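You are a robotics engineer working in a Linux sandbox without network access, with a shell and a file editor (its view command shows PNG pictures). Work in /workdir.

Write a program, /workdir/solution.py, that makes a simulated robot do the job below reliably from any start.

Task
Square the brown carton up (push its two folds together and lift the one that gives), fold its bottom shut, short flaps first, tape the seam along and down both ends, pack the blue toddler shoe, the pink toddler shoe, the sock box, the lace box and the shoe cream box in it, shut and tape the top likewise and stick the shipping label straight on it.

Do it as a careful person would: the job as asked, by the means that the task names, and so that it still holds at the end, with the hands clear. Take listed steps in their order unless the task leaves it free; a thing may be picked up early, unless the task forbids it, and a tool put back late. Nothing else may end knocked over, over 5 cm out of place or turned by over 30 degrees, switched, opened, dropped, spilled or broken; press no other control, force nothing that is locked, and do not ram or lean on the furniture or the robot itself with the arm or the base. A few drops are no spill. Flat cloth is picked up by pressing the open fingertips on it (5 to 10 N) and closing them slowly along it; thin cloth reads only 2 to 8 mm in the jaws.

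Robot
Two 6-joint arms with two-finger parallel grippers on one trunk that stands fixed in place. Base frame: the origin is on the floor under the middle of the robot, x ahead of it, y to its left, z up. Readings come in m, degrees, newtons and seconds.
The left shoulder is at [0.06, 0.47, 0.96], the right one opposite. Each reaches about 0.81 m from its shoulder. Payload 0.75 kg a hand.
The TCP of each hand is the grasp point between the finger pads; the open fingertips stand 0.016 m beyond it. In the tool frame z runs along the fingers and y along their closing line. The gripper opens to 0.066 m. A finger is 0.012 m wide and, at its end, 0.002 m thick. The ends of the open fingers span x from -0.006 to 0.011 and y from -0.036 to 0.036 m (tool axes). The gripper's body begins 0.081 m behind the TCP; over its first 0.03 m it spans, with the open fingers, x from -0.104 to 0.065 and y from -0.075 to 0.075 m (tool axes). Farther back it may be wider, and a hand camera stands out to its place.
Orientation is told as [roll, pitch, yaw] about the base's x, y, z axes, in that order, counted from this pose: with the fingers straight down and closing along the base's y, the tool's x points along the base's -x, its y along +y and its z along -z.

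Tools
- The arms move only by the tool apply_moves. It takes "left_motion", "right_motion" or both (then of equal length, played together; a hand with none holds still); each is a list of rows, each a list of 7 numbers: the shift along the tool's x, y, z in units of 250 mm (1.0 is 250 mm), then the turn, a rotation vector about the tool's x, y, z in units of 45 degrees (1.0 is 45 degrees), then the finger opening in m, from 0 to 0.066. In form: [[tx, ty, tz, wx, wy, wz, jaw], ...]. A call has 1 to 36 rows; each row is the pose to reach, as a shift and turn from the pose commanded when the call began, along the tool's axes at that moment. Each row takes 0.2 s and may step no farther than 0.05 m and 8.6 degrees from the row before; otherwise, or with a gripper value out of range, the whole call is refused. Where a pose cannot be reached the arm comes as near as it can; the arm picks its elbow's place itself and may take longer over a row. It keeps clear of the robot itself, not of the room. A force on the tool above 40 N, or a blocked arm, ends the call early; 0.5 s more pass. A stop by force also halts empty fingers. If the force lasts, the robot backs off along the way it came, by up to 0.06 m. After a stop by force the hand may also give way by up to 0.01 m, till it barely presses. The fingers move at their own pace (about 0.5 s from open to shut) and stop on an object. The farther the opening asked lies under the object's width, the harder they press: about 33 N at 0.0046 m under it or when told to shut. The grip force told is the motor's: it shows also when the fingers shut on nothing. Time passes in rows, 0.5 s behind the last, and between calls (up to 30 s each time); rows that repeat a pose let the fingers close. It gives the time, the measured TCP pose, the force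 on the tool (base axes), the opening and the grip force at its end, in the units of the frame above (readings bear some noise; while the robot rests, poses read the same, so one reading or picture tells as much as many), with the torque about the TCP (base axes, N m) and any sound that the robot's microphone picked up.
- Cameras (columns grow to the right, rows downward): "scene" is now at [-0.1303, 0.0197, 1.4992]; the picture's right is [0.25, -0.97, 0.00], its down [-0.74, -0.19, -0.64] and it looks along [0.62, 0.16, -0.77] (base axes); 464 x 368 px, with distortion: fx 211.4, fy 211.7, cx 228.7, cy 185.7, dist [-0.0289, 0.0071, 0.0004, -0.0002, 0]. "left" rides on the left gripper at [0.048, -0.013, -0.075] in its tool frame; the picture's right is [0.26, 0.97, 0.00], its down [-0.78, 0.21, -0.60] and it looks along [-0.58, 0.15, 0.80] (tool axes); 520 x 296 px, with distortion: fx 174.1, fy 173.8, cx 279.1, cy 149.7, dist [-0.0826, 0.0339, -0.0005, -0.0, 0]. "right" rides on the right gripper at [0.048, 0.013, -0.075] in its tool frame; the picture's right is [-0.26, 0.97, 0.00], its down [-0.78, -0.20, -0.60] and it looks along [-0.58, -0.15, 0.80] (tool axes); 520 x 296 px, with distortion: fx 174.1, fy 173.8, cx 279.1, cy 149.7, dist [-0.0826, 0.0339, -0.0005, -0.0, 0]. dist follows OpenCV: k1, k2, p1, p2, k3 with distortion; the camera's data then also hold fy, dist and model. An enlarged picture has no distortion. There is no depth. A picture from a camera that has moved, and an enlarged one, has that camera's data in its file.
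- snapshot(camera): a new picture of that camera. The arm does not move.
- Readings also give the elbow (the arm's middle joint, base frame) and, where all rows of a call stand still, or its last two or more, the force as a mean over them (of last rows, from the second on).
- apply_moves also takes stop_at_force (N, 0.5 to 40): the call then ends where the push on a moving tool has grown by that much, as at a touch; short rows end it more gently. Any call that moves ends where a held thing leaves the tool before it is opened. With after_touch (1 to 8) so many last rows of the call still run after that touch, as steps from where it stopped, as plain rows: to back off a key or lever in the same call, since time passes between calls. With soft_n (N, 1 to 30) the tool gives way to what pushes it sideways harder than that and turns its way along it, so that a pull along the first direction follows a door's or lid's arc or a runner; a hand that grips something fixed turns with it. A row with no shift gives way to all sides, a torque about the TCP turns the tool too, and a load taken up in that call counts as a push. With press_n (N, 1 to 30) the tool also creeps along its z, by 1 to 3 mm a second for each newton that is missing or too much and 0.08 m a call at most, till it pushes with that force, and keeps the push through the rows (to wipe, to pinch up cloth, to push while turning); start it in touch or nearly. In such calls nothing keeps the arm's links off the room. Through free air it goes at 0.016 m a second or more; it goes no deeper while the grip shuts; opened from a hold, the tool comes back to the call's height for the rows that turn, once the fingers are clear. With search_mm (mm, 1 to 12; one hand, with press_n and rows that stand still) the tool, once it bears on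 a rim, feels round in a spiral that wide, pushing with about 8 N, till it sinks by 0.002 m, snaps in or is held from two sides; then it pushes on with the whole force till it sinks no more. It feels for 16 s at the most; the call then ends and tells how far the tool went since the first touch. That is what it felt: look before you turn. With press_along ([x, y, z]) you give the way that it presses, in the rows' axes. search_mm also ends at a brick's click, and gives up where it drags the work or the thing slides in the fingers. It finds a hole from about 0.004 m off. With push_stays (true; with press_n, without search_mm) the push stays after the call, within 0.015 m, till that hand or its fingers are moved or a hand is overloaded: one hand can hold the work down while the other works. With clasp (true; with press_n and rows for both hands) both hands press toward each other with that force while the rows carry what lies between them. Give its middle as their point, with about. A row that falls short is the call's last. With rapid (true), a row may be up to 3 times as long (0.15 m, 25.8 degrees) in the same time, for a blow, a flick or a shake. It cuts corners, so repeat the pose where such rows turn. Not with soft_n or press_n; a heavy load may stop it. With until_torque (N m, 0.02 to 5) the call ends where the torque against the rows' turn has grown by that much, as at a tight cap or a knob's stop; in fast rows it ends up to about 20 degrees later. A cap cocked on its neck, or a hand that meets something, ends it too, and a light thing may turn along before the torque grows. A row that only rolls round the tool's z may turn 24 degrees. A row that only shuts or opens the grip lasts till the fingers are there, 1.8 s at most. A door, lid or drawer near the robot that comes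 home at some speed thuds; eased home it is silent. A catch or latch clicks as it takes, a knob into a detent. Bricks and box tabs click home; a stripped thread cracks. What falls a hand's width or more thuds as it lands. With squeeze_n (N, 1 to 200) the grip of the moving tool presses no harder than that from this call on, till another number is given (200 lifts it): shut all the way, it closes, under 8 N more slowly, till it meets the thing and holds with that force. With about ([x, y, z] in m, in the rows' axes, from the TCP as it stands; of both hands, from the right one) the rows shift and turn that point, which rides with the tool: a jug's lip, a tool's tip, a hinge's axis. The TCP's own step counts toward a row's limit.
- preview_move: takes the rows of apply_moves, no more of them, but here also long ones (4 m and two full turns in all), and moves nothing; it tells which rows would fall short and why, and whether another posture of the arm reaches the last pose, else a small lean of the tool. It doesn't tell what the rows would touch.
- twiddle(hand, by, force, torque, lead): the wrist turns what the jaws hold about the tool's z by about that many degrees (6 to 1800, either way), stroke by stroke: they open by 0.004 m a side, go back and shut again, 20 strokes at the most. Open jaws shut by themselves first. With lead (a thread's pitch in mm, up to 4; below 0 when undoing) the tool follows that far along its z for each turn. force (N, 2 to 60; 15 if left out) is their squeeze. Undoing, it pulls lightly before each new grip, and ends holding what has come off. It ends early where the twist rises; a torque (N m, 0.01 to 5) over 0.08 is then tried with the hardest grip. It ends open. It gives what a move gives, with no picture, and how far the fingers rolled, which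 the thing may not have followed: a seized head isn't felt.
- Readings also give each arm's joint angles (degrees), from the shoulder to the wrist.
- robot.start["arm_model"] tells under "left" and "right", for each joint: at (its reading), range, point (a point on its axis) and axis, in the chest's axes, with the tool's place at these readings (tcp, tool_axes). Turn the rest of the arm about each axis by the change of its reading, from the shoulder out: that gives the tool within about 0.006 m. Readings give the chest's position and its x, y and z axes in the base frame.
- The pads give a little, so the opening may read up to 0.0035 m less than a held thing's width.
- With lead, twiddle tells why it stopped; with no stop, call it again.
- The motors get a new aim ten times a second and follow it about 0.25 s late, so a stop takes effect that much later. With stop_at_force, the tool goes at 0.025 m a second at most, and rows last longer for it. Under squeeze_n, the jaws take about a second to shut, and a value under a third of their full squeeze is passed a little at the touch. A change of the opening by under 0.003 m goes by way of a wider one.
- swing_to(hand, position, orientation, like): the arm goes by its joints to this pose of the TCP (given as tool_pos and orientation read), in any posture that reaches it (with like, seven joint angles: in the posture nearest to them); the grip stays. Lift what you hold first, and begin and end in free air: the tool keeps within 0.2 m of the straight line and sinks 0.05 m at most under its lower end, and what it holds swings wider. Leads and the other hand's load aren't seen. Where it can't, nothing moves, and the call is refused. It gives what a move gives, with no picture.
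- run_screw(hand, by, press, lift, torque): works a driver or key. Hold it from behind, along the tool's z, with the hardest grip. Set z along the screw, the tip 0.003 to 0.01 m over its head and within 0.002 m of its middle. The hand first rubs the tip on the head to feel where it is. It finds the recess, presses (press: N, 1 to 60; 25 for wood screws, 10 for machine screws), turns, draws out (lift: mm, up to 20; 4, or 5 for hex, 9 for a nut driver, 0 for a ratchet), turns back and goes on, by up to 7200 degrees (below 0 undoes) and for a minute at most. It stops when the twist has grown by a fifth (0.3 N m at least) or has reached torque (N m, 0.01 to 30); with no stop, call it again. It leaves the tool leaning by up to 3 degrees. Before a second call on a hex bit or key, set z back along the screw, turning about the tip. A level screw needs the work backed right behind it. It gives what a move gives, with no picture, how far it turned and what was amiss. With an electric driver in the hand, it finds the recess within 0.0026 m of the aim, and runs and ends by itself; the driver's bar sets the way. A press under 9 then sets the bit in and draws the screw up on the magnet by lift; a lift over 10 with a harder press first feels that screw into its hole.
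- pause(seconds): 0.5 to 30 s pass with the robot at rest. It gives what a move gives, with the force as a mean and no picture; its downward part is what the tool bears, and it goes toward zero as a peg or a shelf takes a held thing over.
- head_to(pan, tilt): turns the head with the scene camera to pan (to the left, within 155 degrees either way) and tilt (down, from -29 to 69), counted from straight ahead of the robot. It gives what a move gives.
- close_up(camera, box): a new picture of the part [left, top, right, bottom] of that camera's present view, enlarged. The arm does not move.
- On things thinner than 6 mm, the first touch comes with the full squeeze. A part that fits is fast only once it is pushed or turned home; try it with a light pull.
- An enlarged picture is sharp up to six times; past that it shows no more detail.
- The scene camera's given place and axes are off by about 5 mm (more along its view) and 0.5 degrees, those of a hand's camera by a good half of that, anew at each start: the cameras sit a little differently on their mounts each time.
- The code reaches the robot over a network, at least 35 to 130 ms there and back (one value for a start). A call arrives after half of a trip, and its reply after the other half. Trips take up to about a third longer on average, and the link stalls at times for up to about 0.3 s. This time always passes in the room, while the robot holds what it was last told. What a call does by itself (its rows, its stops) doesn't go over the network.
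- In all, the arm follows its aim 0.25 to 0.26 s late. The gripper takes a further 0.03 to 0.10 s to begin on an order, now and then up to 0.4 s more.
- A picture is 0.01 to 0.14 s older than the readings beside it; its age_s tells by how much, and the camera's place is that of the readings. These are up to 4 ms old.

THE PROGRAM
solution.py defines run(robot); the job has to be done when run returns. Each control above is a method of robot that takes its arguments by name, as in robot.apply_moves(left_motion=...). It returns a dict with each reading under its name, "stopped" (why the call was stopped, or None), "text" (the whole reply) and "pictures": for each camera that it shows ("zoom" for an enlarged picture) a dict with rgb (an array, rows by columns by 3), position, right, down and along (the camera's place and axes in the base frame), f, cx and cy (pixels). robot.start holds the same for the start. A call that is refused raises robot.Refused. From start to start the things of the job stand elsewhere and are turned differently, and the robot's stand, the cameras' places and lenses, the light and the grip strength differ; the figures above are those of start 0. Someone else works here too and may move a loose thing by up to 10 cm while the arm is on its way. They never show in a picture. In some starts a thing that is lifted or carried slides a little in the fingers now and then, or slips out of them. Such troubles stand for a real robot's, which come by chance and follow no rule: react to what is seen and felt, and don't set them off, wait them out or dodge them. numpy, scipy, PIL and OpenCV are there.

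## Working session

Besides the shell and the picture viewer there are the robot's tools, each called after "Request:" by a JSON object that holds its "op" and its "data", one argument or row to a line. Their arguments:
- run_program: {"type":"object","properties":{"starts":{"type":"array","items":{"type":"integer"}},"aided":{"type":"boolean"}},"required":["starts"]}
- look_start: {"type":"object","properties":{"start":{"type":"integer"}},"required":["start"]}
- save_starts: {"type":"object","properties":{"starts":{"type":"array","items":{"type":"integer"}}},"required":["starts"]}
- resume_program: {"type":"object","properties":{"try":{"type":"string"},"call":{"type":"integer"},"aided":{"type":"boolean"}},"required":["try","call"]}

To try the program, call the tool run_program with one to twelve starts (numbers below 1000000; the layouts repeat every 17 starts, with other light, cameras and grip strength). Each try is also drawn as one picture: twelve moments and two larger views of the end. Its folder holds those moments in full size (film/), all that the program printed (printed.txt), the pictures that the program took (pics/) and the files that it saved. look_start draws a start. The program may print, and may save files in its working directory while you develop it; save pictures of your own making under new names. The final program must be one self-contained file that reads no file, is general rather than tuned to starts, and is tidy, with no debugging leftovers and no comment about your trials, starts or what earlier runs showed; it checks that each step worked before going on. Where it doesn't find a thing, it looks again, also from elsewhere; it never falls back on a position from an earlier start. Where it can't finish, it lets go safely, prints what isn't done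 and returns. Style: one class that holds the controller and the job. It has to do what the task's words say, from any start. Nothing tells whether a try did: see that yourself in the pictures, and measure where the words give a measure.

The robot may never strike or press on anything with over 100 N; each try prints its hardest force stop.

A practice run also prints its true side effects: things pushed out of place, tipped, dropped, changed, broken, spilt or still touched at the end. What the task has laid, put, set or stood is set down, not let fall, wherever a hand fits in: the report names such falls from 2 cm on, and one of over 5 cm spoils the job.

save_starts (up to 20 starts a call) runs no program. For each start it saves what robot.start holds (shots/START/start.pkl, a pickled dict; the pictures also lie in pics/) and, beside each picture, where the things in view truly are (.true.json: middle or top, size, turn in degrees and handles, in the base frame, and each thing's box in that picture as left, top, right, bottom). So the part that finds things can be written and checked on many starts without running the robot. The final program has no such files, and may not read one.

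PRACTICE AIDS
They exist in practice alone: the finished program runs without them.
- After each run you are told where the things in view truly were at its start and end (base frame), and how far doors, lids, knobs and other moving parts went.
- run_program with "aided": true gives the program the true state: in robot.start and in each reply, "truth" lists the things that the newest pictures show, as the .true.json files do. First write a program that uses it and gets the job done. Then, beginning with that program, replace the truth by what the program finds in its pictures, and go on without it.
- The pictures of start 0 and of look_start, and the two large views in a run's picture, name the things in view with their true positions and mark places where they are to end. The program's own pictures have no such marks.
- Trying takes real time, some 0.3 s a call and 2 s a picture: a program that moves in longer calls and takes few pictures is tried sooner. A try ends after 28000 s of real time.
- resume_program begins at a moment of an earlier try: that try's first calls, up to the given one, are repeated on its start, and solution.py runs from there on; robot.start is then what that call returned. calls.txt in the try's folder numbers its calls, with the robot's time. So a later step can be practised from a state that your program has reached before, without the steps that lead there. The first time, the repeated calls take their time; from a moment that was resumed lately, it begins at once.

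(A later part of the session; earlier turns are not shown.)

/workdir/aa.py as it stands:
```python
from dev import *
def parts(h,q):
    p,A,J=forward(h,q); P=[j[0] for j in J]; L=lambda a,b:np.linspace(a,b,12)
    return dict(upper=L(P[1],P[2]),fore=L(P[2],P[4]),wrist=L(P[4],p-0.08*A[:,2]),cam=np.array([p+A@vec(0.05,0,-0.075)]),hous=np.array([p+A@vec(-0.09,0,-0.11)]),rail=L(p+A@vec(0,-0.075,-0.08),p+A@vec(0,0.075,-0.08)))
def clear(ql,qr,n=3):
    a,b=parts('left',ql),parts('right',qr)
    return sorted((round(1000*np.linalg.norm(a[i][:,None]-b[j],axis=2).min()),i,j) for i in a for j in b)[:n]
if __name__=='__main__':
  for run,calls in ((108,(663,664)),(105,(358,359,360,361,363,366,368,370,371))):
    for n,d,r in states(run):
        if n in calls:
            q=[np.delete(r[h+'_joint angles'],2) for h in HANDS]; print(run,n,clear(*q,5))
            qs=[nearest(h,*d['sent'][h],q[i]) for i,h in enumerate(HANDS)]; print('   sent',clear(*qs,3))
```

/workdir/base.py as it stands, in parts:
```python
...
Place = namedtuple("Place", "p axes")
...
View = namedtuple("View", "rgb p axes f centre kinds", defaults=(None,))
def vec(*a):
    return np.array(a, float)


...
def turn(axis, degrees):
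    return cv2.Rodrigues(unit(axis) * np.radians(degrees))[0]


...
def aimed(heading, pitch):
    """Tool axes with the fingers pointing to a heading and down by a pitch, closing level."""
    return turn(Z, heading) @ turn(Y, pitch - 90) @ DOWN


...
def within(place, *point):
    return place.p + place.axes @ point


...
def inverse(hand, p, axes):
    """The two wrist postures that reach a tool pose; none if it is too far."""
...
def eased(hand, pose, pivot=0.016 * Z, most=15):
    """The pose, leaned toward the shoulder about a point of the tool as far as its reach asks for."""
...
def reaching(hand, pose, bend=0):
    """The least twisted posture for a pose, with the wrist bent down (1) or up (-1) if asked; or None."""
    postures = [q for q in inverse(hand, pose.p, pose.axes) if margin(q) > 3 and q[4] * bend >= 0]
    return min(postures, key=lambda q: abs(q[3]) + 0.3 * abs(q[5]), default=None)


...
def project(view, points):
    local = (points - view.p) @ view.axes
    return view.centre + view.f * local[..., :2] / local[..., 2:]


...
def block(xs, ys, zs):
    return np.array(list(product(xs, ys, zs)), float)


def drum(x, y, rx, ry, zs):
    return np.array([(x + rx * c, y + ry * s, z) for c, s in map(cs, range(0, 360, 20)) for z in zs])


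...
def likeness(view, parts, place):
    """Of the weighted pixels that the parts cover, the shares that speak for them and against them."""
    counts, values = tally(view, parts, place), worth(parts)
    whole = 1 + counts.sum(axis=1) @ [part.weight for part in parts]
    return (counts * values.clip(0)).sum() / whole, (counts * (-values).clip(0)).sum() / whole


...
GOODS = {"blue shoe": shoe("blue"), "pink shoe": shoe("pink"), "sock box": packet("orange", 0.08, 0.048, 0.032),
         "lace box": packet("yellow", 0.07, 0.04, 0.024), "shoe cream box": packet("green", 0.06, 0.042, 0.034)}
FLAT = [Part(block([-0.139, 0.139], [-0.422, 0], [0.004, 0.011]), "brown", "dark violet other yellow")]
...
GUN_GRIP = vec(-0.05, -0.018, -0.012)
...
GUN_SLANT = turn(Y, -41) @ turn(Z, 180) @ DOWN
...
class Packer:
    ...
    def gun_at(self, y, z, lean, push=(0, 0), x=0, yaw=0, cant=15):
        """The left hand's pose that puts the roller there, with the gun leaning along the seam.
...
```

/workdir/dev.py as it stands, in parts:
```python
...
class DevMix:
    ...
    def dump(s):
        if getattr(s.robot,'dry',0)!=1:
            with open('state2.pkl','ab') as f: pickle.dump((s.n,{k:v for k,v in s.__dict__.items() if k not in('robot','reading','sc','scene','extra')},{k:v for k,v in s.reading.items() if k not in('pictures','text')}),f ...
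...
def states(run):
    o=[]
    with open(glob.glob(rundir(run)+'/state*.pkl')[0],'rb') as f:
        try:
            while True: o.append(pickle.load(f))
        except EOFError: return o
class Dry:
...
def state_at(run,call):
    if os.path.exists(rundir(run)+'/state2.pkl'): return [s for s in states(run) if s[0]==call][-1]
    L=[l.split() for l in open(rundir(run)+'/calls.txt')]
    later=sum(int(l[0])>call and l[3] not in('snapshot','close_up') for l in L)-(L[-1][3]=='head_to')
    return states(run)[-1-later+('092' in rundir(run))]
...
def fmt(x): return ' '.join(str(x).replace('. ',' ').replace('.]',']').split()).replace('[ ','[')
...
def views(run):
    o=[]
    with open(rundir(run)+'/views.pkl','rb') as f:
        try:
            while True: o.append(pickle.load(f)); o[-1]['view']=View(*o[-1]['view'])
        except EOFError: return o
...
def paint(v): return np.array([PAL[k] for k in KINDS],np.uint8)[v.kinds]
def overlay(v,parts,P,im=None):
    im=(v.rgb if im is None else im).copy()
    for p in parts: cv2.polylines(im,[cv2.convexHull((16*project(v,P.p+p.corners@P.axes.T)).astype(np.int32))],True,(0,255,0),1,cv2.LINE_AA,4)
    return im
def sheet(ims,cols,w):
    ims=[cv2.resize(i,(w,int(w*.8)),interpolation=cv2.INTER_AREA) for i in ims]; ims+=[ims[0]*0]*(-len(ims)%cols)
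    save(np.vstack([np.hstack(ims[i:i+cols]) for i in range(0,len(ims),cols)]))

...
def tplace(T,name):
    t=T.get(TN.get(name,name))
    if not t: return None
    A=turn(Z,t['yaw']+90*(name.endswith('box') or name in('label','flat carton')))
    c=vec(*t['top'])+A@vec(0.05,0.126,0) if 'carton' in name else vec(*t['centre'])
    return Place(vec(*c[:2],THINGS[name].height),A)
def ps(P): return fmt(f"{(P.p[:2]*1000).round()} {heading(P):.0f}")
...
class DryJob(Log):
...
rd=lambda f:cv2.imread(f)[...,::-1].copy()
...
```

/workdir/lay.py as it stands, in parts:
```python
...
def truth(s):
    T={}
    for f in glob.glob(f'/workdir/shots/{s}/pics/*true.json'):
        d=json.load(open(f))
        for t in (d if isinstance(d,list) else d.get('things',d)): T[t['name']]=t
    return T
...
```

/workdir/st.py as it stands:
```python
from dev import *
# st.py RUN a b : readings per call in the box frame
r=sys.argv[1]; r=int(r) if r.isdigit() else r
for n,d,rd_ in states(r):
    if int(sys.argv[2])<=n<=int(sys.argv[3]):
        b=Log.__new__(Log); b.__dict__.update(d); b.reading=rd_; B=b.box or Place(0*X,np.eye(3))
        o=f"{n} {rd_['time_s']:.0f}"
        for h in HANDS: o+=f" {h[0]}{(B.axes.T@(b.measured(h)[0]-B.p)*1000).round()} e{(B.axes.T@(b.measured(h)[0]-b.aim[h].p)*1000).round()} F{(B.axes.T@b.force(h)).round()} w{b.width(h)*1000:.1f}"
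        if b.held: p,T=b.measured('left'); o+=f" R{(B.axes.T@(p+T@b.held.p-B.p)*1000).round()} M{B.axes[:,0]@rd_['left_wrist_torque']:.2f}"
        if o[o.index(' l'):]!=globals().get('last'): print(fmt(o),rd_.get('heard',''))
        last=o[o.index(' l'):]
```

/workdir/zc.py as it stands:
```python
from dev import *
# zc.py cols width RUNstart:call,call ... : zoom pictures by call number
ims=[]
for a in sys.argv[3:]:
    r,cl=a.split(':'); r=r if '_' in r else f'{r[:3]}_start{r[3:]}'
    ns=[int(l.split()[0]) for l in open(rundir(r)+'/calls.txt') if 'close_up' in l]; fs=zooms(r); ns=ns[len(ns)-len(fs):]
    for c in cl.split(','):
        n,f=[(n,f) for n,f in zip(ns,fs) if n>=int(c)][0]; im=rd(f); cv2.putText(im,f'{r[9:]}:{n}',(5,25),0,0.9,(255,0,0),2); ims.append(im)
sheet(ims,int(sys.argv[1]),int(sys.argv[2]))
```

```bash
cd /workdir && export OMP_NUM_THREADS=1; sed -n '/== 3/,$p' runs/115_start116/log.txt | grep -v glance | head -14 | sed 's/np.float64//g; /roller\[/s/ box\[.* L e/ e/' | cut -c1-260; echo; sed -n '/== 13/,$p' runs/115_start118/log.txt | head -8 | cut -c1-200; for s in 111 112; do sed -n '/== 14/,$p' runs/115_start$s/log.txt | head -5 | sed 's/np.float64//g'| cut -c1-200; done
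```

```text
== 3 @249
 tube [399 156] -2 3
== 4 @259
berr[-2 0]-0 berr[-3 -2]-0 == 5 @272
berr[-5 -2]-1 [-3 29 3 0] [286] rolled box[355 86 939] -41 tilt0 rack88 l98 r112 f55 b-2 L e[4 1 3] F[-2 -4 17] w63 R e[2 -1 -6] F[1 1 5] w0
berr[-4 -1]-1 [293] long [(-0.023)] box[346 95 938] -45 tilt0 rack92 l98 r89 f57 b23 L e[1 3 3] F[-8 -2 19] w63 R e[51 4 -22] F[10 2 10] w0
berr[1 1]-0 [301] long [(0.01)] box[325 123 939] -50 tilt0 rack89 l90 r90 f90 b16 L e[3 2 10] F[-1 1 21] w0 R e[23 -3 -40] F[4 1 1] w0
[305] held box[313 153 945] -37 tilt5 rack88 l89 r88 f52 b9 L e[-0 -0 2] F[1 1 -1] w0 R e[36 -6 -32] F[6 3 4] w64
held [145 32 122] true [142 48 125] 2
berr[8 8]+1 held [134 32 134] true [134 46 136] 3
8[3 -124 -5]t43 h[142 57]M0.00; 8[1 -121 -5]t39 h[141 44]M0.52; 9[-12 -148 -65]t61 h[148 44]M0.14; 9[-14 -248 -26]t47 h[152 43]M0.13; 9[-20 -240 -43]t49 h[150 47]M0.13; 9[-19 -240 -24]t49 h[150 46]M0.11; 9[3 -258 -46]t50 h[149 43]M0.16; 9[7 -259 -27]t52 h[147 
[374] fail box[271 345 934] 0 tilt5 rack88 r86 f49 b10 L e[35 17 -11] F[-1 -1 -8] w22 R e[-9 -11 -43] F[1 -1 1] w66
Could not shut and tape its bottom: the tape does not stick
held [142 32 138] true [138 46 141] 2

== 13 @600
berr[5 -1]-0 berr[5 -2]-0 == 14 @613
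berr[6 -2]-0 [-0 1 6 5] [627] rolled box[361 97 855] -22 tilt0 rack90 l98 r103 f-0 b56 L e[6 4 0] F[-3 -3 20] w64 R e[-5 1 -1] F[-0 3 6] w0
berr[4 -3]-0 [629] FAIL ['seal:1316', 'shut:1137', 'fold_all_flaps:1122', 'fold_long_flaps:1099', 'swing:533']
[630] fail box[361 98 855] -22 tilt0 rack90 l98 r87 f-0 b56 L e[6 4 1] F[-3 -3 19] w64 R e[-1 2 -0] F[-0 -1 -3] w0
Could not shut and tape its top: a place is out of the arm's reach
[650] rolled box[349 99 855] -13 tilt0 rack90 l90 r104 f0 b90 L e[6 5 6] F[-10 -1 26] w62 R e[-2 3 -1] F[-1 2 7] w0
berr[3 -3]-1 [652] FAIL ['seal:1316', 'shut:1137', 'fold_all_flaps:1122', 'fold_long_flaps:1099', 'swing:533']
berr[-1 1]-1 == 14 @839
berr[-2 1]-0 [-1 2 1 7] [853] rolled box[370 90 855] -26 tilt0 rack90 l98 r104 f1 b54 L e[2 1 -1] F[-4 -4 14] w64 R e[-1 -2 -5] F[1 1 4] w0
berr[-2 0]+0 [860] long [(0.002)] box[370 90 855] -26 tilt0 rack90 l98 r90 f90 b54 L e[2 1 -2] F[-4 -4 13] w64 R e[-0 1 2] F[1 3 17] w0
berr[-3 -0]-1 [868] long [(0.005)] box[370 90 855] -26 tilt0 rack90 l90 r90 f90 b90 L e[5 3 5] F[0 -1 19] w0 R e[-0 1 2] F[1 1 17] w0
[872] held L e[0 -0 1] F[-0 -0 -3] w0 R e[20 0 3] F[4 -2 17] w65
berr[2 1]-1 == 14 @608
berr[2 0]-1 [-0 1 3 3] [622] rolled box[367 93 855] -24 tilt0 rack90 l98 r104 f1 b53 L e[3 -0 -1] F[-4 -2 18] w63 R e[-2 -2 -4] F[0 1 7] w0
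berr[2 -1]-0 [629] long [(0.004)] box[367 93 855] -24 tilt0 rack90 l98 r90 f90 b54 L e[3 -0 -1] F[-3 -4 16] w63 R e[-1 1 4] F[2 5 18] w0
berr[1 -1]-1 [637] long [(0.006)] box[367 93 855] -24 tilt0 rack90 l90 r90 f90 b90 L e[3 5 5] F[1 -0 20] w0 R e[-1 1 4] F[0 2 18] w0
[641] held L e[1 -1 0] F[-1 1 -4] w0 R e[20 0 7] F[6 4 20] w64
```

```bash
cd /workdir && export OMP_NUM_THREADS=1; python zc.py 3 520 115116:286,288,293 115109:347,352 115118:629; python st.py 115_start116 287 293
```

```text
287 552 l[-36 96 32] e[5 2 3] F[-3 -3 17] w62.9 r[19 -126 128] e[1 2 -2] F[1 0 -2] w0.0 
288 552 l[-35 95 32] e[5 2 3] F[-3 -3 17] w62.9 r[13 -128 128] e[1 2 -2] F[1 0 -2] w0.0 
289 557 l[-35 94 32] e[5 1 3] F[-3 -3 17] w62.6 r[136 49 142] e[3 0 2] F[-2 -9 -3] w0.0 
290 558 l[-35 94 33] e[5 1 3] F[-2 -3 17] w62.6 r[136 49 142] e[3 1 2] F[-1 -8 -3] w0.0 
291 560 l[-35 94 32] e[5 1 3] F[-2 -3 17] w62.6 r[135 48 75] e[2 -0 -6] F[0 3 2] w0.0 
292 564 l[-39 95 32] e[1 3 3] F[-8 -1 19] w62.9 r[86 50 -12] e[51 1 -22] F[10 1 10] w0.0 
```

View /workdir/pics/a.png

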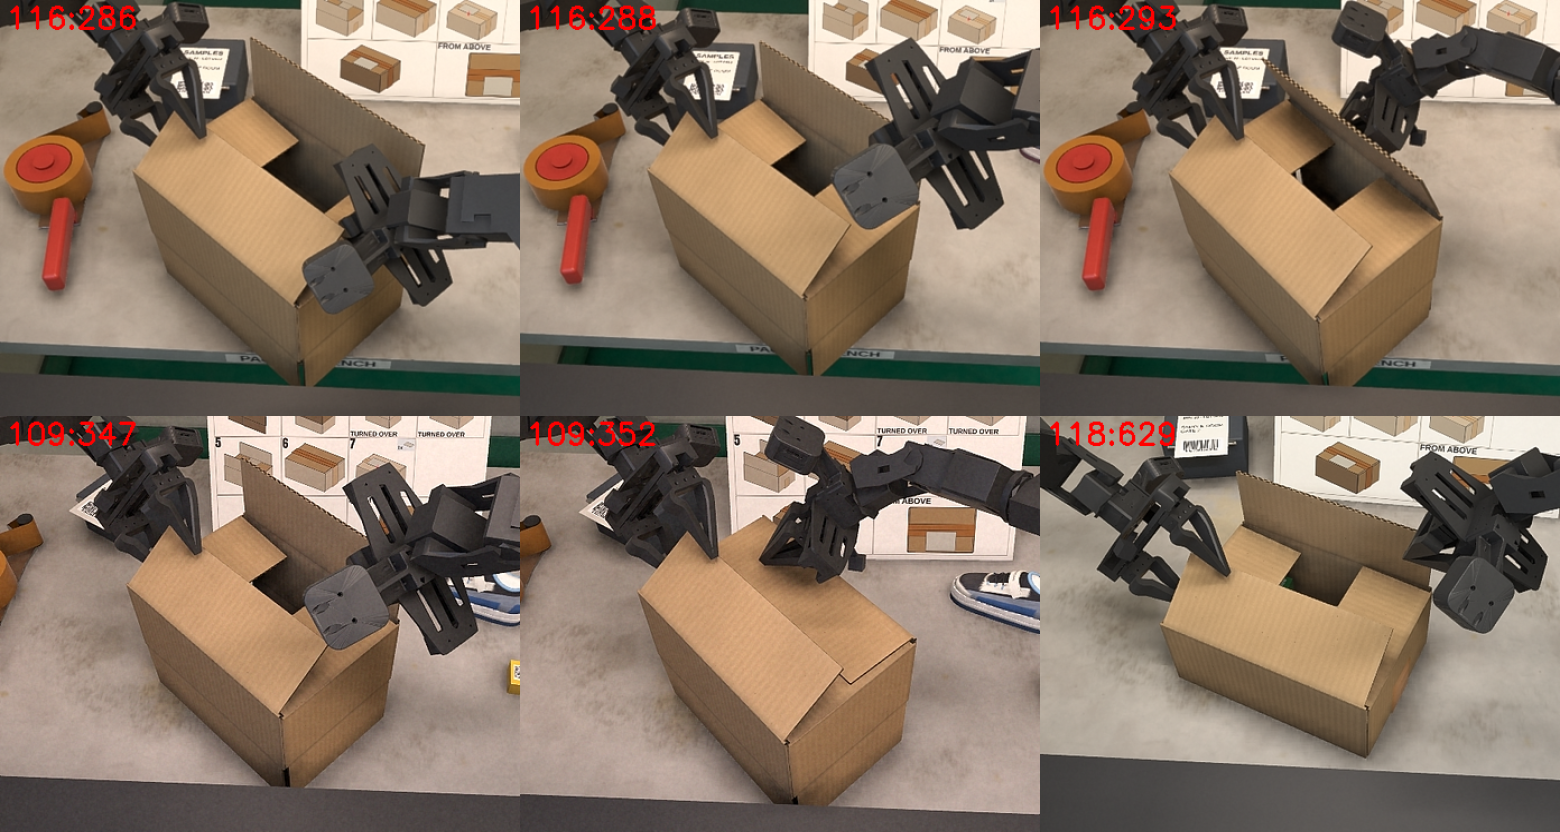

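```bash
cd /workdir && export OMP_NUM_THREADS=1; cat > k5.py <<'E'
from aa import *
from lay import truth
LAY={}
for s in range(17):
    T=truth(s)
    if os.path.exists(f'runs/115_start{s+102}'):
        T={**[v for v in views(f'115_start{s+102}') if v['who']=='find' and 'red tape gun' in v['truth']][0]['truth'],**T}
    LAY[s]=T; g=tplace(T,'tape gun'); l=tplace(T,'label')
    print(s,'gun',g and ps(g),'label',l and ps(l),'flat',ps(tplace(T,'flat carton')))
pickle.dump(LAY,open('pics/lay.pkl','wb'))
E
python k5.py; cat > k6.py <<'E'
from aa import *
b=DryJob(Dry(13))
GP=np.vstack([p.corners for p in GUN])-GUN_ROLLER
def ev(B,piv=5,yw=-14,lean=-12,ca=2,hd=130,pt=40,y=0.058):
    R=turn(Y,-piv); b.held=Place(R@vec(.152,.032,.118),R@GUN_SLANT.T)
    b.box=B; P=tip(within(B,0.0,y-0.021,0),B.axes@aimed(hd,pt)); P=eased('right',P); qr=reaching('right',P); o=[]
    for yy,z in ((-.165,.04),(-.154,-.053)):
        L=b.gun_at(yy,z,lean,(0,0),-0.005,yw,ca); ql=inverse('left',L.p,L.axes)[0]; o.append(clear(ql,qr,1)[0])
    G=L.p+(b.held.p+GP@b.held.axes.T)@L.axes.T; dk=round(1000*np.maximum(G[:,0]-0.178,G[:,2]-0.835).min())
    W=B.axes.T@L.axes@b.held.axes; u=W[:,0]
    print(ps(B),piv,yw,lean,ca,hd,pt,y,'arm',fmt(o).replace("'",''),'deck',dk,'lean',round(np.degrees(np.arctan2(-u[1],-u[2]))),'side',round(np.degrees(np.arcsin(u[0]))),'t',round(np.degrees(np.arcsin(W[1,2]))),qr[:3].astype(int))
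if __name__=='__main__':
  for B in (CLOSING,Place(vec(.361,.097,.855),turn(Z,-22)),UPENDED):
    for piv,yw in ((5,-14),(5,-7),(0,-7),(15,-7)): ev(B,piv,yw)
  for lean,ca in ((-5,2),(0,2),(-12,8),(-12,-4)): ev(CLOSING,5,-7,lean,ca)
  for hd,pt,y in ((145,40,.058),(130,30,.058),(145,30,.04),(130,40,.03)): ev(CLOSING,5,-7,-12,2,hd,pt,y)
E
python k6.py
```

```text
[367 93] -26 5 -14 -12 2 130 40 0.058 arm [(150, rail, fore), (125, hous, fore)] deck 21 lean -11 side 5 t 14 [50 55 51]
[367 93] -26 5 -7 -12 2 130 40 0.058 arm [(132, rail, fore), (114, hous, fore)] deck 28 lean -12 side 3 t 7 [50 55 51]
[367 93] -26 0 -7 -12 2 130 40 0.058 arm [(135, rail, fore), (123, hous, fore)] deck 28 lean -12 side 3 t 7 [50 55 51]
[367 93] -26 15 -7 -12 2 130 40 0.058 arm [(144, rail, fore), (97, hous, fore)] deck 28 lean -12 side 3 t 7 [50 55 51]
[361 97] -22 5 -14 -12 2 130 40 0.058 arm [(138, rail, fore), (119, hous, fore)] deck 28 lean -11 side 5 t 14 [50 57 47]
[361 97] -22 5 -7 -12 2 130 40 0.058 arm [(126, rail, fore), (109, hous, fore)] deck 37 lean -12 side 3 t 7 [50 57 47]
[361 97] -22 0 -7 -12 2 130 40 0.058 arm [(121, rail, fore), (117, hous, fore)] deck 37 lean -12 side 3 t 7 [50 57 47]
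[361 97] -22 15 -7 -12 2 130 40 0.058 arm [(140, rail, fore), (94, hous, fore)] deck 37 lean -12 side 3 t 7 [50 57 47]
[350 85] -44 5 -14 -12 2 130 40 0.058 arm [(219, rail, fore), (167, rail, rail)] deck 41 lean -11 side 5 t 14 [53 37 69]
[350 85] -44 5 -7 -12 2 130 40 0.058 arm [(216, rail, fore), (171, rail, rail)] deck 41 lean -12 side 3 t 7 [53 37 69]
[350 85] -44 0 -7 -12 2 130 40 0.058 arm [(217, rail, fore), (167, rail, rail)] deck 41 lean -12 side 3 t 7 [53 37 69]
[350 85] -44 15 -7 -12 2 130 40 0.058 arm [(212, rail, fore), (156, hous, fore)] deck 41 lean -12 side 3 t 7 [53 37 69]
[367 93] -26 5 -7 -5 2 130 40 0.058 arm [(144, rail, fore), (131, hous, fore)] deck 35 lean -5 side 3 t 7 [50 55 51]
[367 93] -26 5 -7 0 2 130 40 0.058 arm [(153, rail, fore), (134, rail, fore)] deck 43 lean 0 side 2 t 7 [50 55 51]
[367 93] -26 5 -7 -12 8 130 40 0.058 arm [(154, rail, fore), (142, hous, fore)] deck 22 lean -11 side 9 t 9 [50 55 51]
[367 93] -26 5 -7 -12 -4 130 40 0.058 arm [(128, rail, fore), (89, hous, fore)] deck 35 lean -12 side -3 t 6 [50 55 51]
[367 93] -26 5 -7 -12 2 145 40 0.058 arm [(154, rail, fore), (138, rail, fore)] deck 28 lean -12 side 3 t 7 [48 63 36]
[367 93] -26 5 -7 -12 2 130 30 0.058 arm [(140, rail, fore), (128, hous, fore)] deck 28 lean -12 side 3 t 7 [48 54 58]
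[367 93] -26 5 -7 -12 2 145 30 0.04 arm [(163, rail, fore), (153, rail, fore)] deck 28 lean -12 side 3 t 7 [45 62 43]
[367 93] -26 5 -7 -12 2 130 40 0.03 arm [(130, rail, fore), (111, hous, fore)] deck 28 lean -12 side 3 t 7 [49 48 64]Traceback (most recent call last):
  File "/workdir/k5.py", line 7, in <module>
    T={**[v for v in views(f'115_start{s+102}') if v['who']=='find' and 'red tape gun' in v['truth']][0]['truth'],**T}
         ~~~~~~~~~~~~~~~~~~~~~~~~~~~~~~~~~~~~~~~~~~~~~~~~~~~~~~~~~~~~~~~~~~~~~~~~~~~~~~~~~~~~~~~~~~~~^^^
IndexError: list index out of range
```

```bash
cd /workdir && export OMP_NUM_THREADS=1; cat > k5.py <<'E'
from aa import *
from lay import truth
LAY={}
for s in range(17):
    T=truth(s); est=None
    if os.path.exists(f'runs/115_start{s+102}'):
        V=[v for v in views(f'115_start{s+102}') if 'red tape gun' in v['truth']]
        if V: T={**V[0]['truth'],**T}
        est=states(f'115_start{s+102}')[-1][1]['gun_spot']
    LAY[s]=T; g=tplace(T,'tape gun'); l=tplace(T,'label')
    print(s,'gun',g and ps(g),'est',est and ps(est),'label',l and ps(l),'flat',ps(tplace(T,'flat carton')))
pickle.dump(LAY,open('pics/lay.pkl','wb'))
V=[v for v in views('115_start103') if v['who']=='find'][:2]
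sheet([V[0]['view'].rgb,overlay(V[1]['view'],GUN,states('115_start103')[-1][1]['gun_spot']),rd('shots/1/pics/000_scene.png')],3,500)
E
python k5.py; sed -n '/== 5/,$p' runs/115_start103/log.txt | sed -n '5,10p' | cut -c1-300
```

```text
0 gun [497 693] 29 est [499 696] 30 label [694 450] 29 flat [378 528] 9
1 gun [359 440] 15 est [358 437] 15 label [605 219] 0 flat [397 317] 2
2 gun [491 549] 23 est [503 543] 23 label [671 300] 37 flat [345 350] 5
3 gun [480 433] -2 est None label [700 300] -14 flat [334 341] 5
4 gun [436 541] -12 est [440 537] -12 label [583 336] -12 flat [419 384] -23
5 gun [461 420] 2 est [457 422] 3 label [608 234] 1 flat [373 265] -10
6 gun None est None label [694 284] 37 flat [319 390] 9
7 gun [478 519] 6 est [481 523] 7 label [653 347] -31 flat [333 369] 11
8 gun None est None label [697 328] -11 flat [492 392] -10
9 gun [549 428] 5 est [545 427] 5 label [654 247] 20 flat [348 300] 0
10 gun [374 509] 10 est [377 505] 10 label [585 335] 0 flat [404 387] -3
11 gun [436 577] 22 est None label [735 325] 6 flat [329 440] 8
12 gun [492 552] -5 est [499 552] -5 label [759 303] 32 flat [537 344] -6
13 gun [580 414] -9 est [584 417] -9 label [722 225] -35 flat [338 235] 23
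14 gun [474 409] 10 est [469 412] 11 label [685 235] 0 flat [455 256] 0
15 gun None est None label [742 297] 20 flat [563 364] -15
16 gun [406 546] 9 est [413 542] 9 label [709 279] 9 flat [492 375] -27
[361] held box[349 95 939] -43 tilt0 rack91 l90 r90 f90 b90 L e[1 -0 -1] F[-0 0 -2] w0 R e[-0 -2 5] F[1 1 19] w66
!! 368 left hand  row 9 (row 9: the arm would meet the robot's body; short by 0.014 m and 0.0 degrees)
[368] FAIL ['seal:1317', 'fetch_gun:1217', 'grip_gun:1191', 'approach:773', 'go_to:1189', 'move:559']
[369] fail box[349 95 938] -43 tilt0 rack91 l90 r90 f90 b90 L e[0 0 0] F[2 1 2] w54 R e[-1 -2 5] F[2 1 18] w66
Could not shut and tape its bottom: the left hand falls short in row 9 (row 9: the arm would meet the robot's body; short by 0.014 m and 0.0 degrees)
berr[-0 4]-1 [93 57 89 67] [384] long [np.float64(0.006), np.float64(0.004)] box[350 96 939] -41 tilt0 rack90 l90 r90 f90 b90 L e[-0 -1 6] F[-0 -0 18] w0 R e[-8 -2 4] F[-1 -2 19] w0
```

View /workdir/pics/a.png

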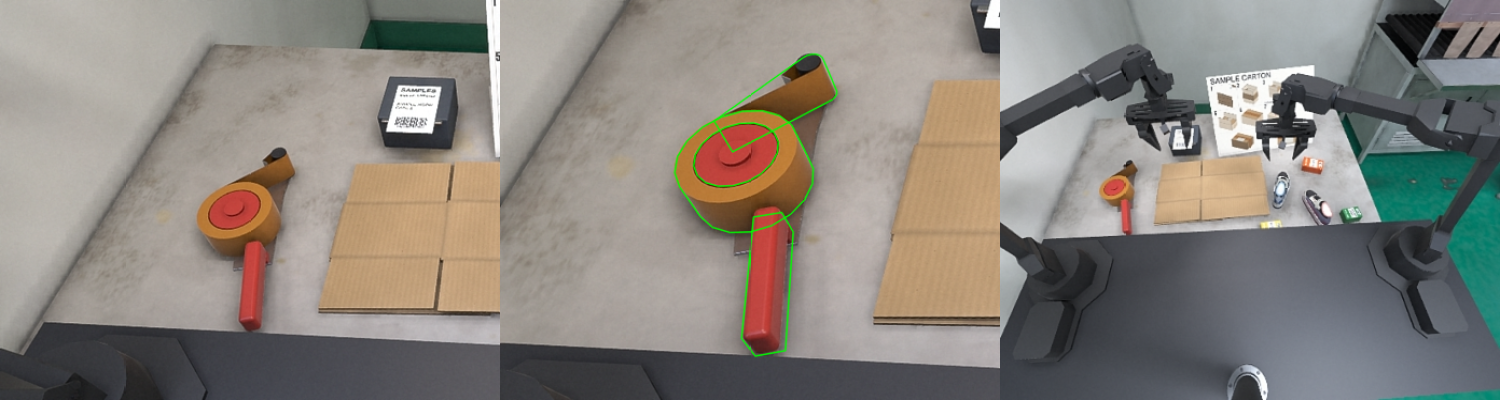

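```bash
cd /workdir && export OMP_NUM_THREADS=1; for d in runs/115_*; do echo -n "${d: -3}: "; sed -n '/== 1 /,/floor/p' $d/log.txt | grep -vE "floor|==|tube" | sed 's/glance/g/; s/pick //; s/shoe cream/cream/' | tr -d '\n' | cut -c1-700; echo; done; for s in 111 112 118; do echo "## $s";  sed -n '/== 6 /,/== 13/p' runs/115_start$s/log.txt | sed 's/glance/g/; s/pick //; s/ L e.*//' | grep -vE "^ ?goods" | tr -d '\n' | cut -c1-1500; echo;  grep goods runs/115_start$s/log.txt | tail -1; done
```

```text
102: [170] OFF pink shoe [189 -177] 103 true [462 -56] 153 to [571 -244] -11[178] sock box [280 -84] 174 0 (0, 70, 0) g [-0 4] 1 [0.45 0.06] to [462 -178] -106[210] pink shoe [461 -57] 154 8 (0, 100, 0) g [4 -1] 0 [0.64 0.08] to [283 -258] 91[240] cream box [337 -176] 14 0 (0, 70, 0) g [-6 1] 1 [0.55 0.04] to [361 -233] 96[269] lace box [292 23] -15 3 (180, 70, 0) g [-0 2] 1 [0.41 0.01] to [548 -178] 94[299] blue shoe [463 80] 7 48 (0, 70, 20) g [-8 -1] 1 [0.61 0.04][319] OFF blue shoe [580 -173] 108 true [562 -169] 93[334] OFF blue shoe [580 -173] 109 true [562 -169] 93

103:  to [516 -438] 166[170] blue shoe [374 -159] -18 2 (0, 90, 0) g [-2 2] 0 [0.64 0.08] to [366 -336] -94[199] pink shoe [284 -277] 14 6 (0, 90, 0) g [-3 2] 1 [0.71 0.05] to [581 -353] -16[228] lace box [215 -106] 95 76 (0, 70, 20) g [-2 3] 0 [0.38 0.02]

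104:  to [334 -385] 162[176] blue shoe [484 -163] -178 2 (0, 90, 0) g [-2 0] 2 [0.64 0.04] to [571 -152] 71[205] sock box [313 -196] 167 0 (0, 70, 0) g [2 2] 2 [0.32 0.11]

106:  to [351 -347] 125[177] blue shoe [420 -82] -147 8 (0, 100, 0) g [1 1] 1 [0.71 0.06] to [574 -223] 113[207] sock box [263 -183] -108 13 (0, 70, -10) g [3 8] 6 [0.23 0.06] g [4 9] 6 [0.22 0.06]

107:  to [333 -478] -3[173] blue shoe [448 -236] -13 2 (0, 90, 0) g [-5 2] 1 [0.73 0.06] to [587 -286] 75[202] sock box [273 -192] 143 0 (0, 70, 0) g [-1 3] 1 [0.17 0.12] g [-0 2] 0 [0.17 0.12] to [514 -502] -27[242] lace box [561 -116] -177 0 (180, 70, 0) g [-6 2] 1 [0.6 0.01]

109:  to [535 -391] 5[177] pink shoe [391 -258] 83 2 (0, 90, 0) g [-3 2] 5 [0.68 0.07] to [371 -395] 81[206] sock box [289 -205] -177 0 (0, 70, 0) g [1 6] 4 [0.32 0.06] to [388 -267] -96[235] lace box [358 -108] 22 0 (0, 70, 0) g [-1 5] 5 [0.46 0.02]

111:  to [576 -221] 93[177] blue shoe [380 -217] 164 2 (0, 90, 0) g [-2 -0] 1 [0.63 0.03]

112:  to [535 -391] 5[173] blue shoe [452 -119] 22 2 (0, 90, 0) g [-1 -7] 8 [0.72 0.04]

114:  to [583 -346] -84[177] blue shoe [470 -114] -22 2 (0, 90, 0) g [-0 5] 7 [0.66 0.09] to [370 -397] -5[206] pink shoe [583 -226] -7 27 (0, 80, -10) g [22 -9] 4 [0.27 0.25] g [-1 3] 4 [0.72 0.07] to [453 -265] 41[246] sock box [350 -233] -8 0 (0, 70, 0) g [1 -2] 4 [0.5 0.08]

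115:  to [358 -414] 12[175] blue shoe [548 -280] 173 2 (0, 90, 0) g [-1 3] 5 [0.64 0.03] to [569 -328] 115[204] sock box [331 -327] 157 0 (180, 70, 0) g [-5 -5] 3 [0.5 0.08] to [478 -487] 117[233] lace box [426 -225] -86 0 (0, 70, 0) g [-6 1] 4 [0.43 0.01]

116:  to [291 -491] 98[176] sock box [458 -301] -22 0 (0, 70, 0) g [-1 -1] 3 [0.6 0.04]

118:  to [583 -346] -84[175] blue shoe [480 -136] 32 2 (0, 90, 0) g [-4 -5] 5 [0.68 0.03] to [579 -184] 5[204] lace box [292 -107] -178 0 (0, 70, 0) g [2 3] 5 [0.25 0.01] g [2 4] 5 [0.24 0.01]

## 111
== 6 @645berr[-3 2]-1 [656] apart 0.255 box[364 76 1071] -44 tilt1 rack90 l90 r90 f90 b90[658] rolled box[366 75 1047] -45 tilt2 rack90 l0 r-0[660] down box[357 17 857] -31 tilt1 rack90 l0 r-0== 7 @661== 8 @664[674] blue shoe [575 -226] 92 2 (0, 90, 0) g [1 1] 0 [0.51 0.05]berr[-1 1]+0 [691] in 0.000 box[355 15 855] -31 tilt0 rack90 r-1 f1 b0== 9 @696[704] pink shoe [548 -457] 76 2 (0, 90, 0) g [2 1] 1 [0.67 0.11]berr[-1 1]-0 [721] in 0.007 box[354 13 855] -31 tilt0 rack90 r-2 f1 b0== 10 @726[732] sock box [386 -482] 15 10 (0, 80, 0) g [2 -0] 2 [0.51 0.06][740] FAIL ['pack:893', 'pick:263', 'pick:826'][741] fail box[356 11 855] -30 tilt0 rack90 r-2Could not pack the sock box: the sock box is not in the fingers[753] sock box [355 -388] -164 10 (180, 80, 0) g [1 -1] 2 [0.53 0.07]berr[-1 1]+0 [770] in 0.004 box[356 12 855] -30 tilt0 rack90 l0 f1 b0== 11 @775[779] lace box [291 -493] -81 0 (0, 70, 0) g [-3 -4] 2 [0.41 0.03]berr[-1 2]-0 [796] in 0.006 box[356 12 855] -30 tilt0 rack90 l-1 f1 b0== 12 @802[804] shoe cream box [490 -345] 88 0 (0, 70, 0) g [1 -0] 1 [0.4 0.08]berr[-1 1]+0 [821] in 0.005 box[356 12 855] -30 tilt0 rack90 l-2 f1 b0== 13 @826

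goods blue[44 -42 -67] t0 pink[-50 -38 -67] t0 sock[-63 82 -92] t0 lace[-7 88 -96] t0 shoe[53 89 -91] t0
## 112
== 6 @424berr[2 3]-2 [435] apart 0.259 box[362 81 1070] -42 tilt2 rack90 l90 r90 f90 b90[437] rolled box[363 83 1044] -47 tilt1 rack90 l-0 r-0[439] down box[355 22 855] -32 tilt0 rack90 l-0 r-0== 7 @440== 8 @443[453] blue shoe [537 -389] 7 2 (0, 90, 0) g [-3 -5] 6 [0.62 0.11]berr[2 0]-0 [470] in -0.000 box[353 22 855] -33 tilt0 rack90 r-1 f1 b1== 9 @475[483] pink shoe [438 -246] 2 2 (0, 90, 0) g [-4 -5] 7 [0.63 0.1 ]berr[2 -1]-0 [500] in 0.006 box[350 20 855] -32 tilt0 rack90 r-2 f1 b1== 10 @505[511] sock box [299 -232] -48 0 (180, 70, 0) g [1 -7] 1 [0.34 0.1 ]berr[1 -0]-1 [528] in -0.000 box[351 18 855] -32 tilt0 rack90 l-1 f1 b1== 11 @533[537] lace box [346 -370] -13 0 (0, 70, 0) g [-4 -2] 6 [0.53 0.05]berr[2 -0]-0 [554] in 0.008 box[351 18 855] -32 tilt0 rack90 l-2 f1 b1== 12 @560[562] shoe cream box [260 -356] -101 13 (0, 70, -10) g [-1 -2] 9 [0.29 0.05] g [-2 -2] 10 [0.3 0.05]berr[2 -1]-0 [590] in 0.008 box[351 19 855] -32 tilt0 rack90 l-2 f1 b1== 13 @595

goods blue[45 -39 -67] t0 pink[-54 -37 -67] t0 sock[-59 84 -92] t0 lace[-5 86 -96] t0 shoe[55 86 -91] t0
## 118
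== 6 @440berr[5 0]-1 [451] apart 0.259 box[360 85 1070] -43 tilt1 rack91 l90 r90 f90 b90[453] rolled box[365 79 1037] -44 tilt1 rack91 l0 r-0[455] down box[359 21 855] -30 tilt0 rack90 l0 r-0== 7 @456== 8 @459[469] blue shoe [587 -349] -82 2 (0, 90, 0) g [-3 6] 5 [0.59 0.07]berr[5 -1]-1 [486] in 0.001 box[357 18 855] -29 tilt0 rack90 r-1 f1 b0== 9 @491[499] pink shoe [469 -317] 98 2 (0, 90, 0) g [3 -4] 5 [0.64 0.1 ]berr[5 -1]-1 [516] in 0.014 box[356 17 855] -29 tilt0 rack90 r-1 f1 b0== 10 @521[527] sock box [344 -334] -51 0 (0, 70, 0) g [-6 5] 5 [0.59 0.04]berr[5 -1]-1 [544] in 0.009 box[359 19 855] -29 tilt0 rack90 l-2 f0 b0== 11 @549[553] lace box [578 -188] -177 0 (180, 70, 0) g [-7 1] 4 [0.56 0.03]berr[4 -1]-1 [570] in 0.004 box[357 24 855] -28 tilt0 rack90 l-2 f0 b0== 12 @576[578] shoe cream box [238 -255] 5 0 (180, 70, 0) g [1 3] 4 [0.29 0.03]berr[5 -1]-1 [595] in 0.010 box[356 26 855] -27 tilt0 rack90 l-2 f-0 b0== 13 @600

goods blue[46 -45 -66] t0 pink[-48 -34 -66] t0 sock[-57 84 -78] t46 lace[3 87 -95] t0 shoe[63 86 -90] t0
```

```bash
cd /workdir && export OMP_NUM_THREADS=1; grep -h OFF runs/115_*/log.txt | cut -c1-90; python - <<'E'
from dev import *
V={v['n']:v for v in views('115_start102')}
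ims=[]
for n,name in ((169,'pink shoe'),(170,'pink shoe'),(319,'blue shoe')):
    v=V[n]['view']; P=state_at('115_start102',n+(n==169))[1]['places'][name]; print(likeness(v,GOODS[name].parts,P), tplace(V[n]['truth'],name) and likeness(v,GOODS[name].parts,tplace(V[n]['truth'],name)))
    ims+=[overlay(v,GOODS[name].parts,P),paint(v)]
sheet(ims[::2]+ims[1::2],3,500)
E
```

```text
[170] OFF pink shoe [189 -177] 103 true [462 -56] 153
[319] OFF blue shoe [580 -173] 108 true [562 -169] 93
[334] OFF blue shoe [580 -173] 109 true [562 -169] 93
[386] OFF blue shoe [550 -345] -82 true [576 -270] 94
[431] OFF blue shoe [549 -345] -83 true [576 -270] 94
[476] OFF blue shoe [551 -345] -80 true [576 -270] 94
[489] OFF blue shoe [475 -480] 29 true [487 -505] 10
(np.float64(0.13035681157627851), np.float64(0.006554944035619318)) (np.float64(0.5656149977137631), np.float64(0.06401463191586648))
(np.float64(0.1129028387685072), np.float64(0.005759124613058815)) (np.float64(0.0), np.float64(0.0))
(np.float64(0.5912549645521695), np.float64(0.1589646511512812)) (np.float64(0.46265144863915714), np.float64(0.25951419373719636))
```

View /workdir/pics/a.png

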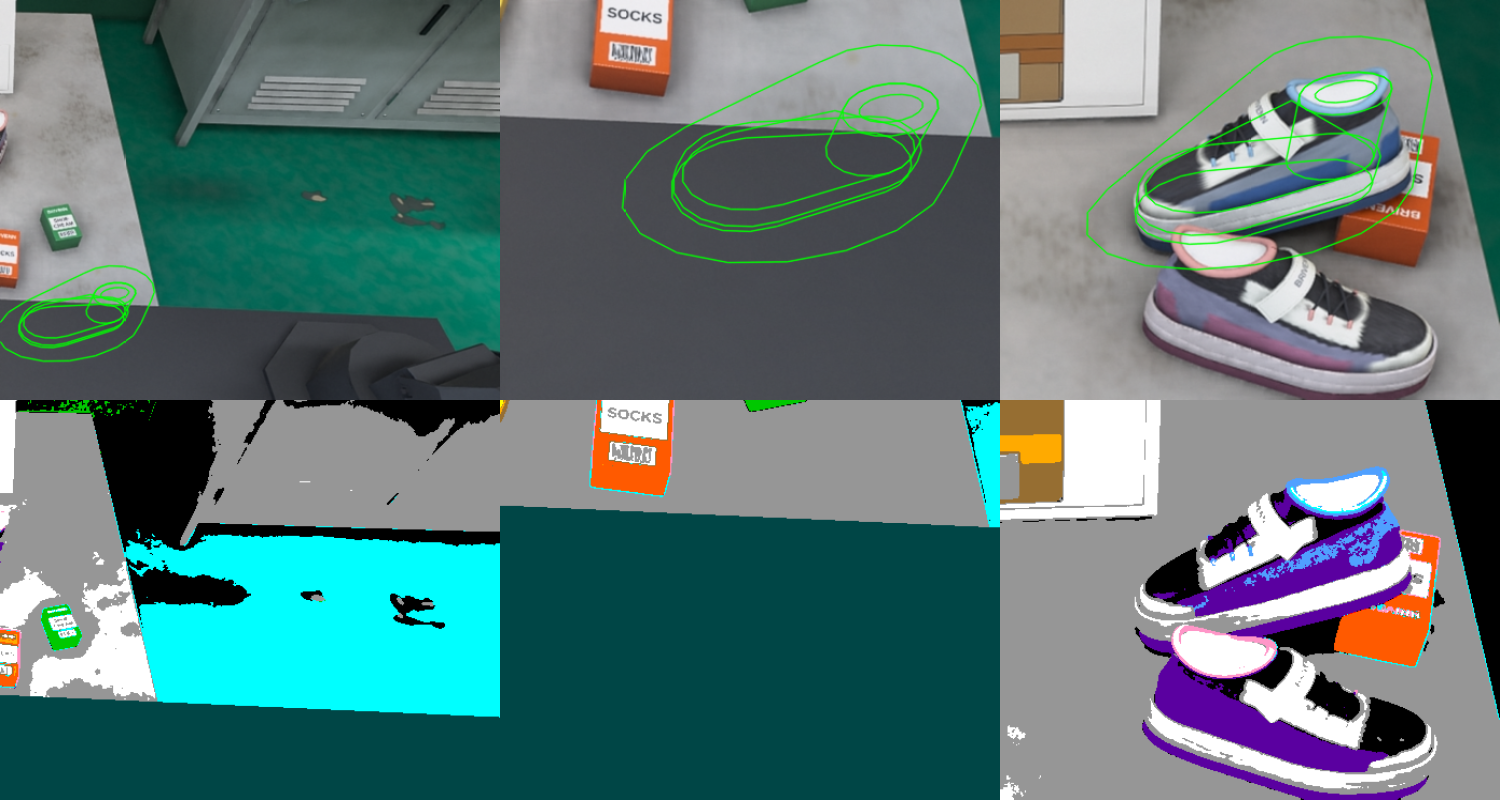

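```bash
cd /workdir && export OMP_NUM_THREADS=1; python zc.py 3 520 115112:684,384,759 115111:604,612 115115:507
```

```text
(no output)
```

View /workdir/pics/a.png

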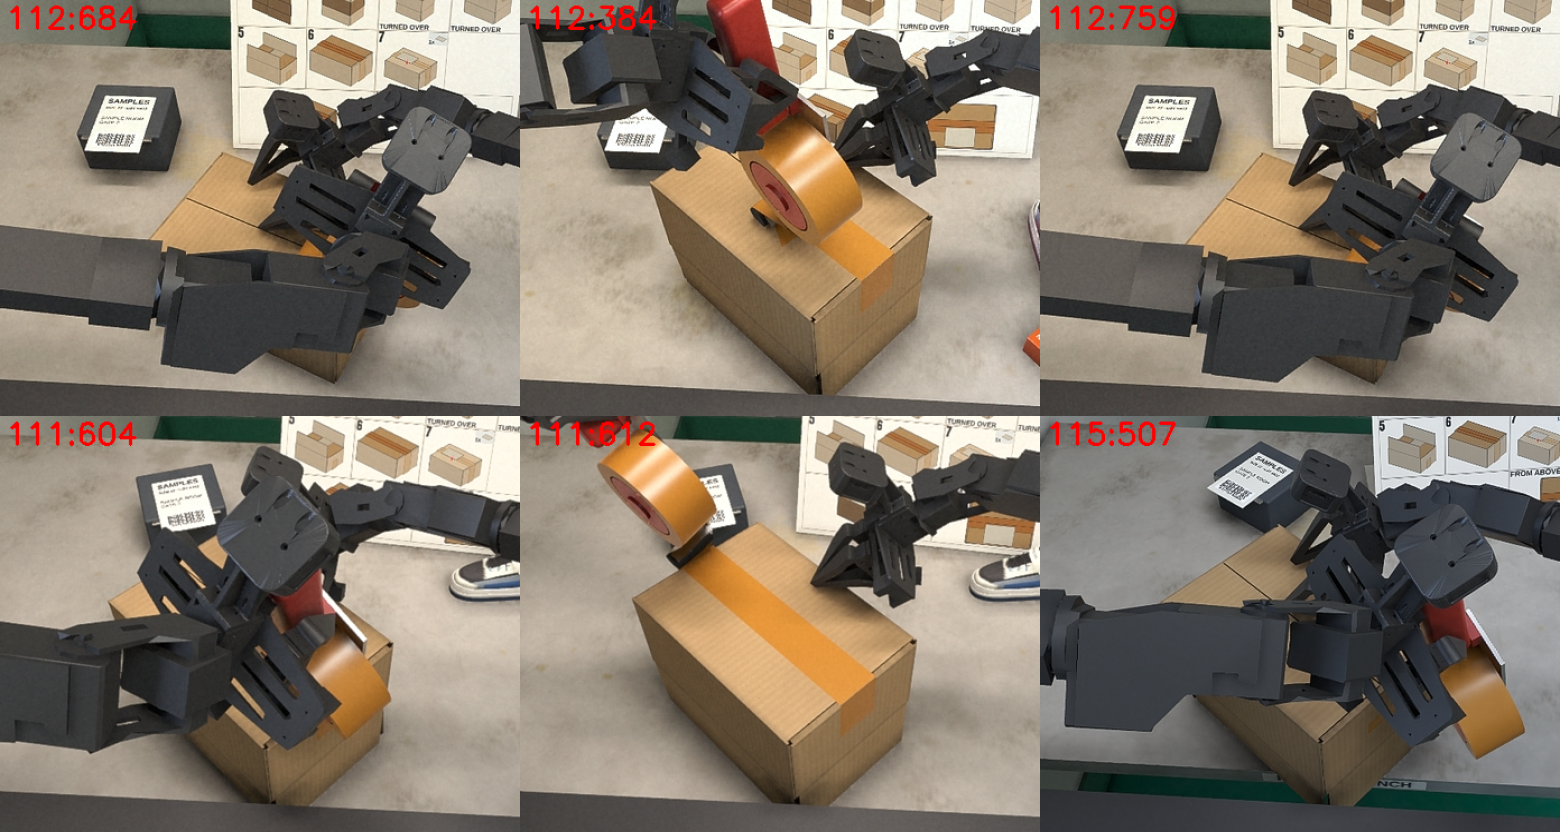

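```bash
cd /workdir && export OMP_NUM_THREADS=1; ls runs/*/pics/*left.png | awk -F/ '{print $2}' | uniq -c | tr '\n' ' ' | cut -c1-900; python - <<'E'
from dev import *
ims=[]
cam=View(np.full((296,520,3),120,np.uint8),vec(0.048,-0.013,-0.075),np.column_stack([vec(.26,.97,0),vec(-.78,.21,-.6),vec(-.58,.15,.8)]),174,vec(279,150))
for piv,pry in ((0,0),(10,0),(20,0)):
    R=turn(Y,-piv); A=R@GUN_SLANT.T; P=Place(-A@GUN_GRIP,A); im=cam.rgb.copy()
    pts=[(drum(0.035,0.011,0.054,0.054,np.linspace(-0.024,0.024,30)),(255,170,0)),(drum(0.035,0.011,0.037,0.037,[0.026]),(255,0,0)),(block(np.linspace(-.153,-.033,40),[-.03,-.006],[-.016,.016]),(255,0,80))]
    for q,c in pts:
        for u in project(cam,P.p+q@A.T): cv2.circle(im,u.clip(-999,999).astype(int),2,c,-1)
    ims.append(np.pad(im,((0,120),(0,0),(0,0))))
sheet(ims,3,400)
E
```

```text
      1 002_start0       1 003_start0       2 004_start0       5 005_start0       1 007_start14       1 008_start14       1 009_start14       1 010_start14       1 011_start14       1 012_start14       5 019_start14       1 023_start0       1 023_start14       2 026_start14       1 027_start14       1 028_start14       3 033_start14       1 038_start14       1 039_start14      12 040_start14       1 041_start14       1 041_start31       1 042_start14       1 042_start31       3 043_start14       1 044_start0       1 044_start14       1 044_start31       1 044_start5       1 045_start1       1 045_start14       1 045_start5       1 046_start14       1 047_start14       3 048_start14       3 049_start14       1 050_start14       1 050_start3       3 051_start14       1 055_start14       5 069_start14      10 072_start14       1 073_start14       1 074_start0       1 074_start1       1 074_
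```

View /workdir/pics/a.png

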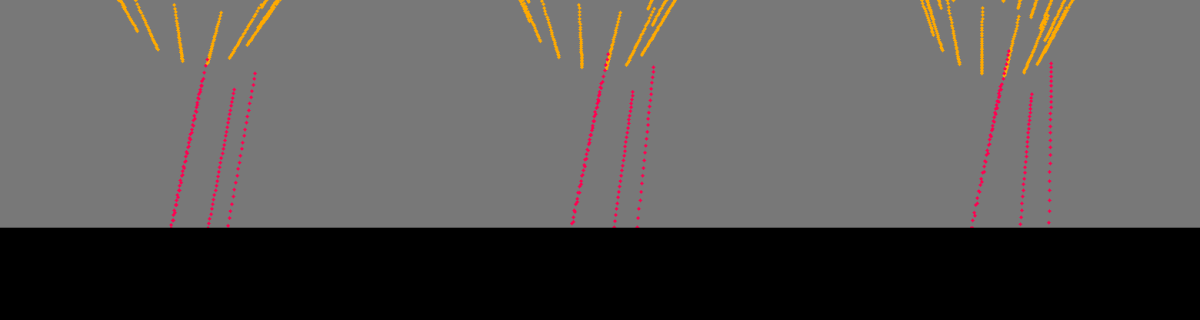

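```bash
cd /workdir && export OMP_NUM_THREADS=1; ls runs/{08,09,10,11}*/pics/*left.png | grep -v "/00[0-3]_" | awk -F/ '{print $2}' | uniq -c | tr -s '\n ' ' ' | cut -c1-900; python - <<'E'
from dev import *
fs=sorted(glob.glob('runs/051*/pics/*left.png'))[1:]+sorted(glob.glob('runs/049*/pics/*left.png'))[2:]
sheet([np.pad(rd(f),((0,120),(0,0),(0,0))) for f in fs],3,500)
E
```

```text
 2 090_start8 2 091_start8 2 092_start8 1 095_start8 1 096_start8 1 097_start8 1 098_start8 1 105_start8 1 107_start8 1 108_start8 1 109_start8 3 114_start8 3 115_start102 5 115_start104 1 115_start107 4 115_start109 9 115_start111 8 115_start112 5 115_start114 3 115_start115 1 115_start116 3 115_start118 
```

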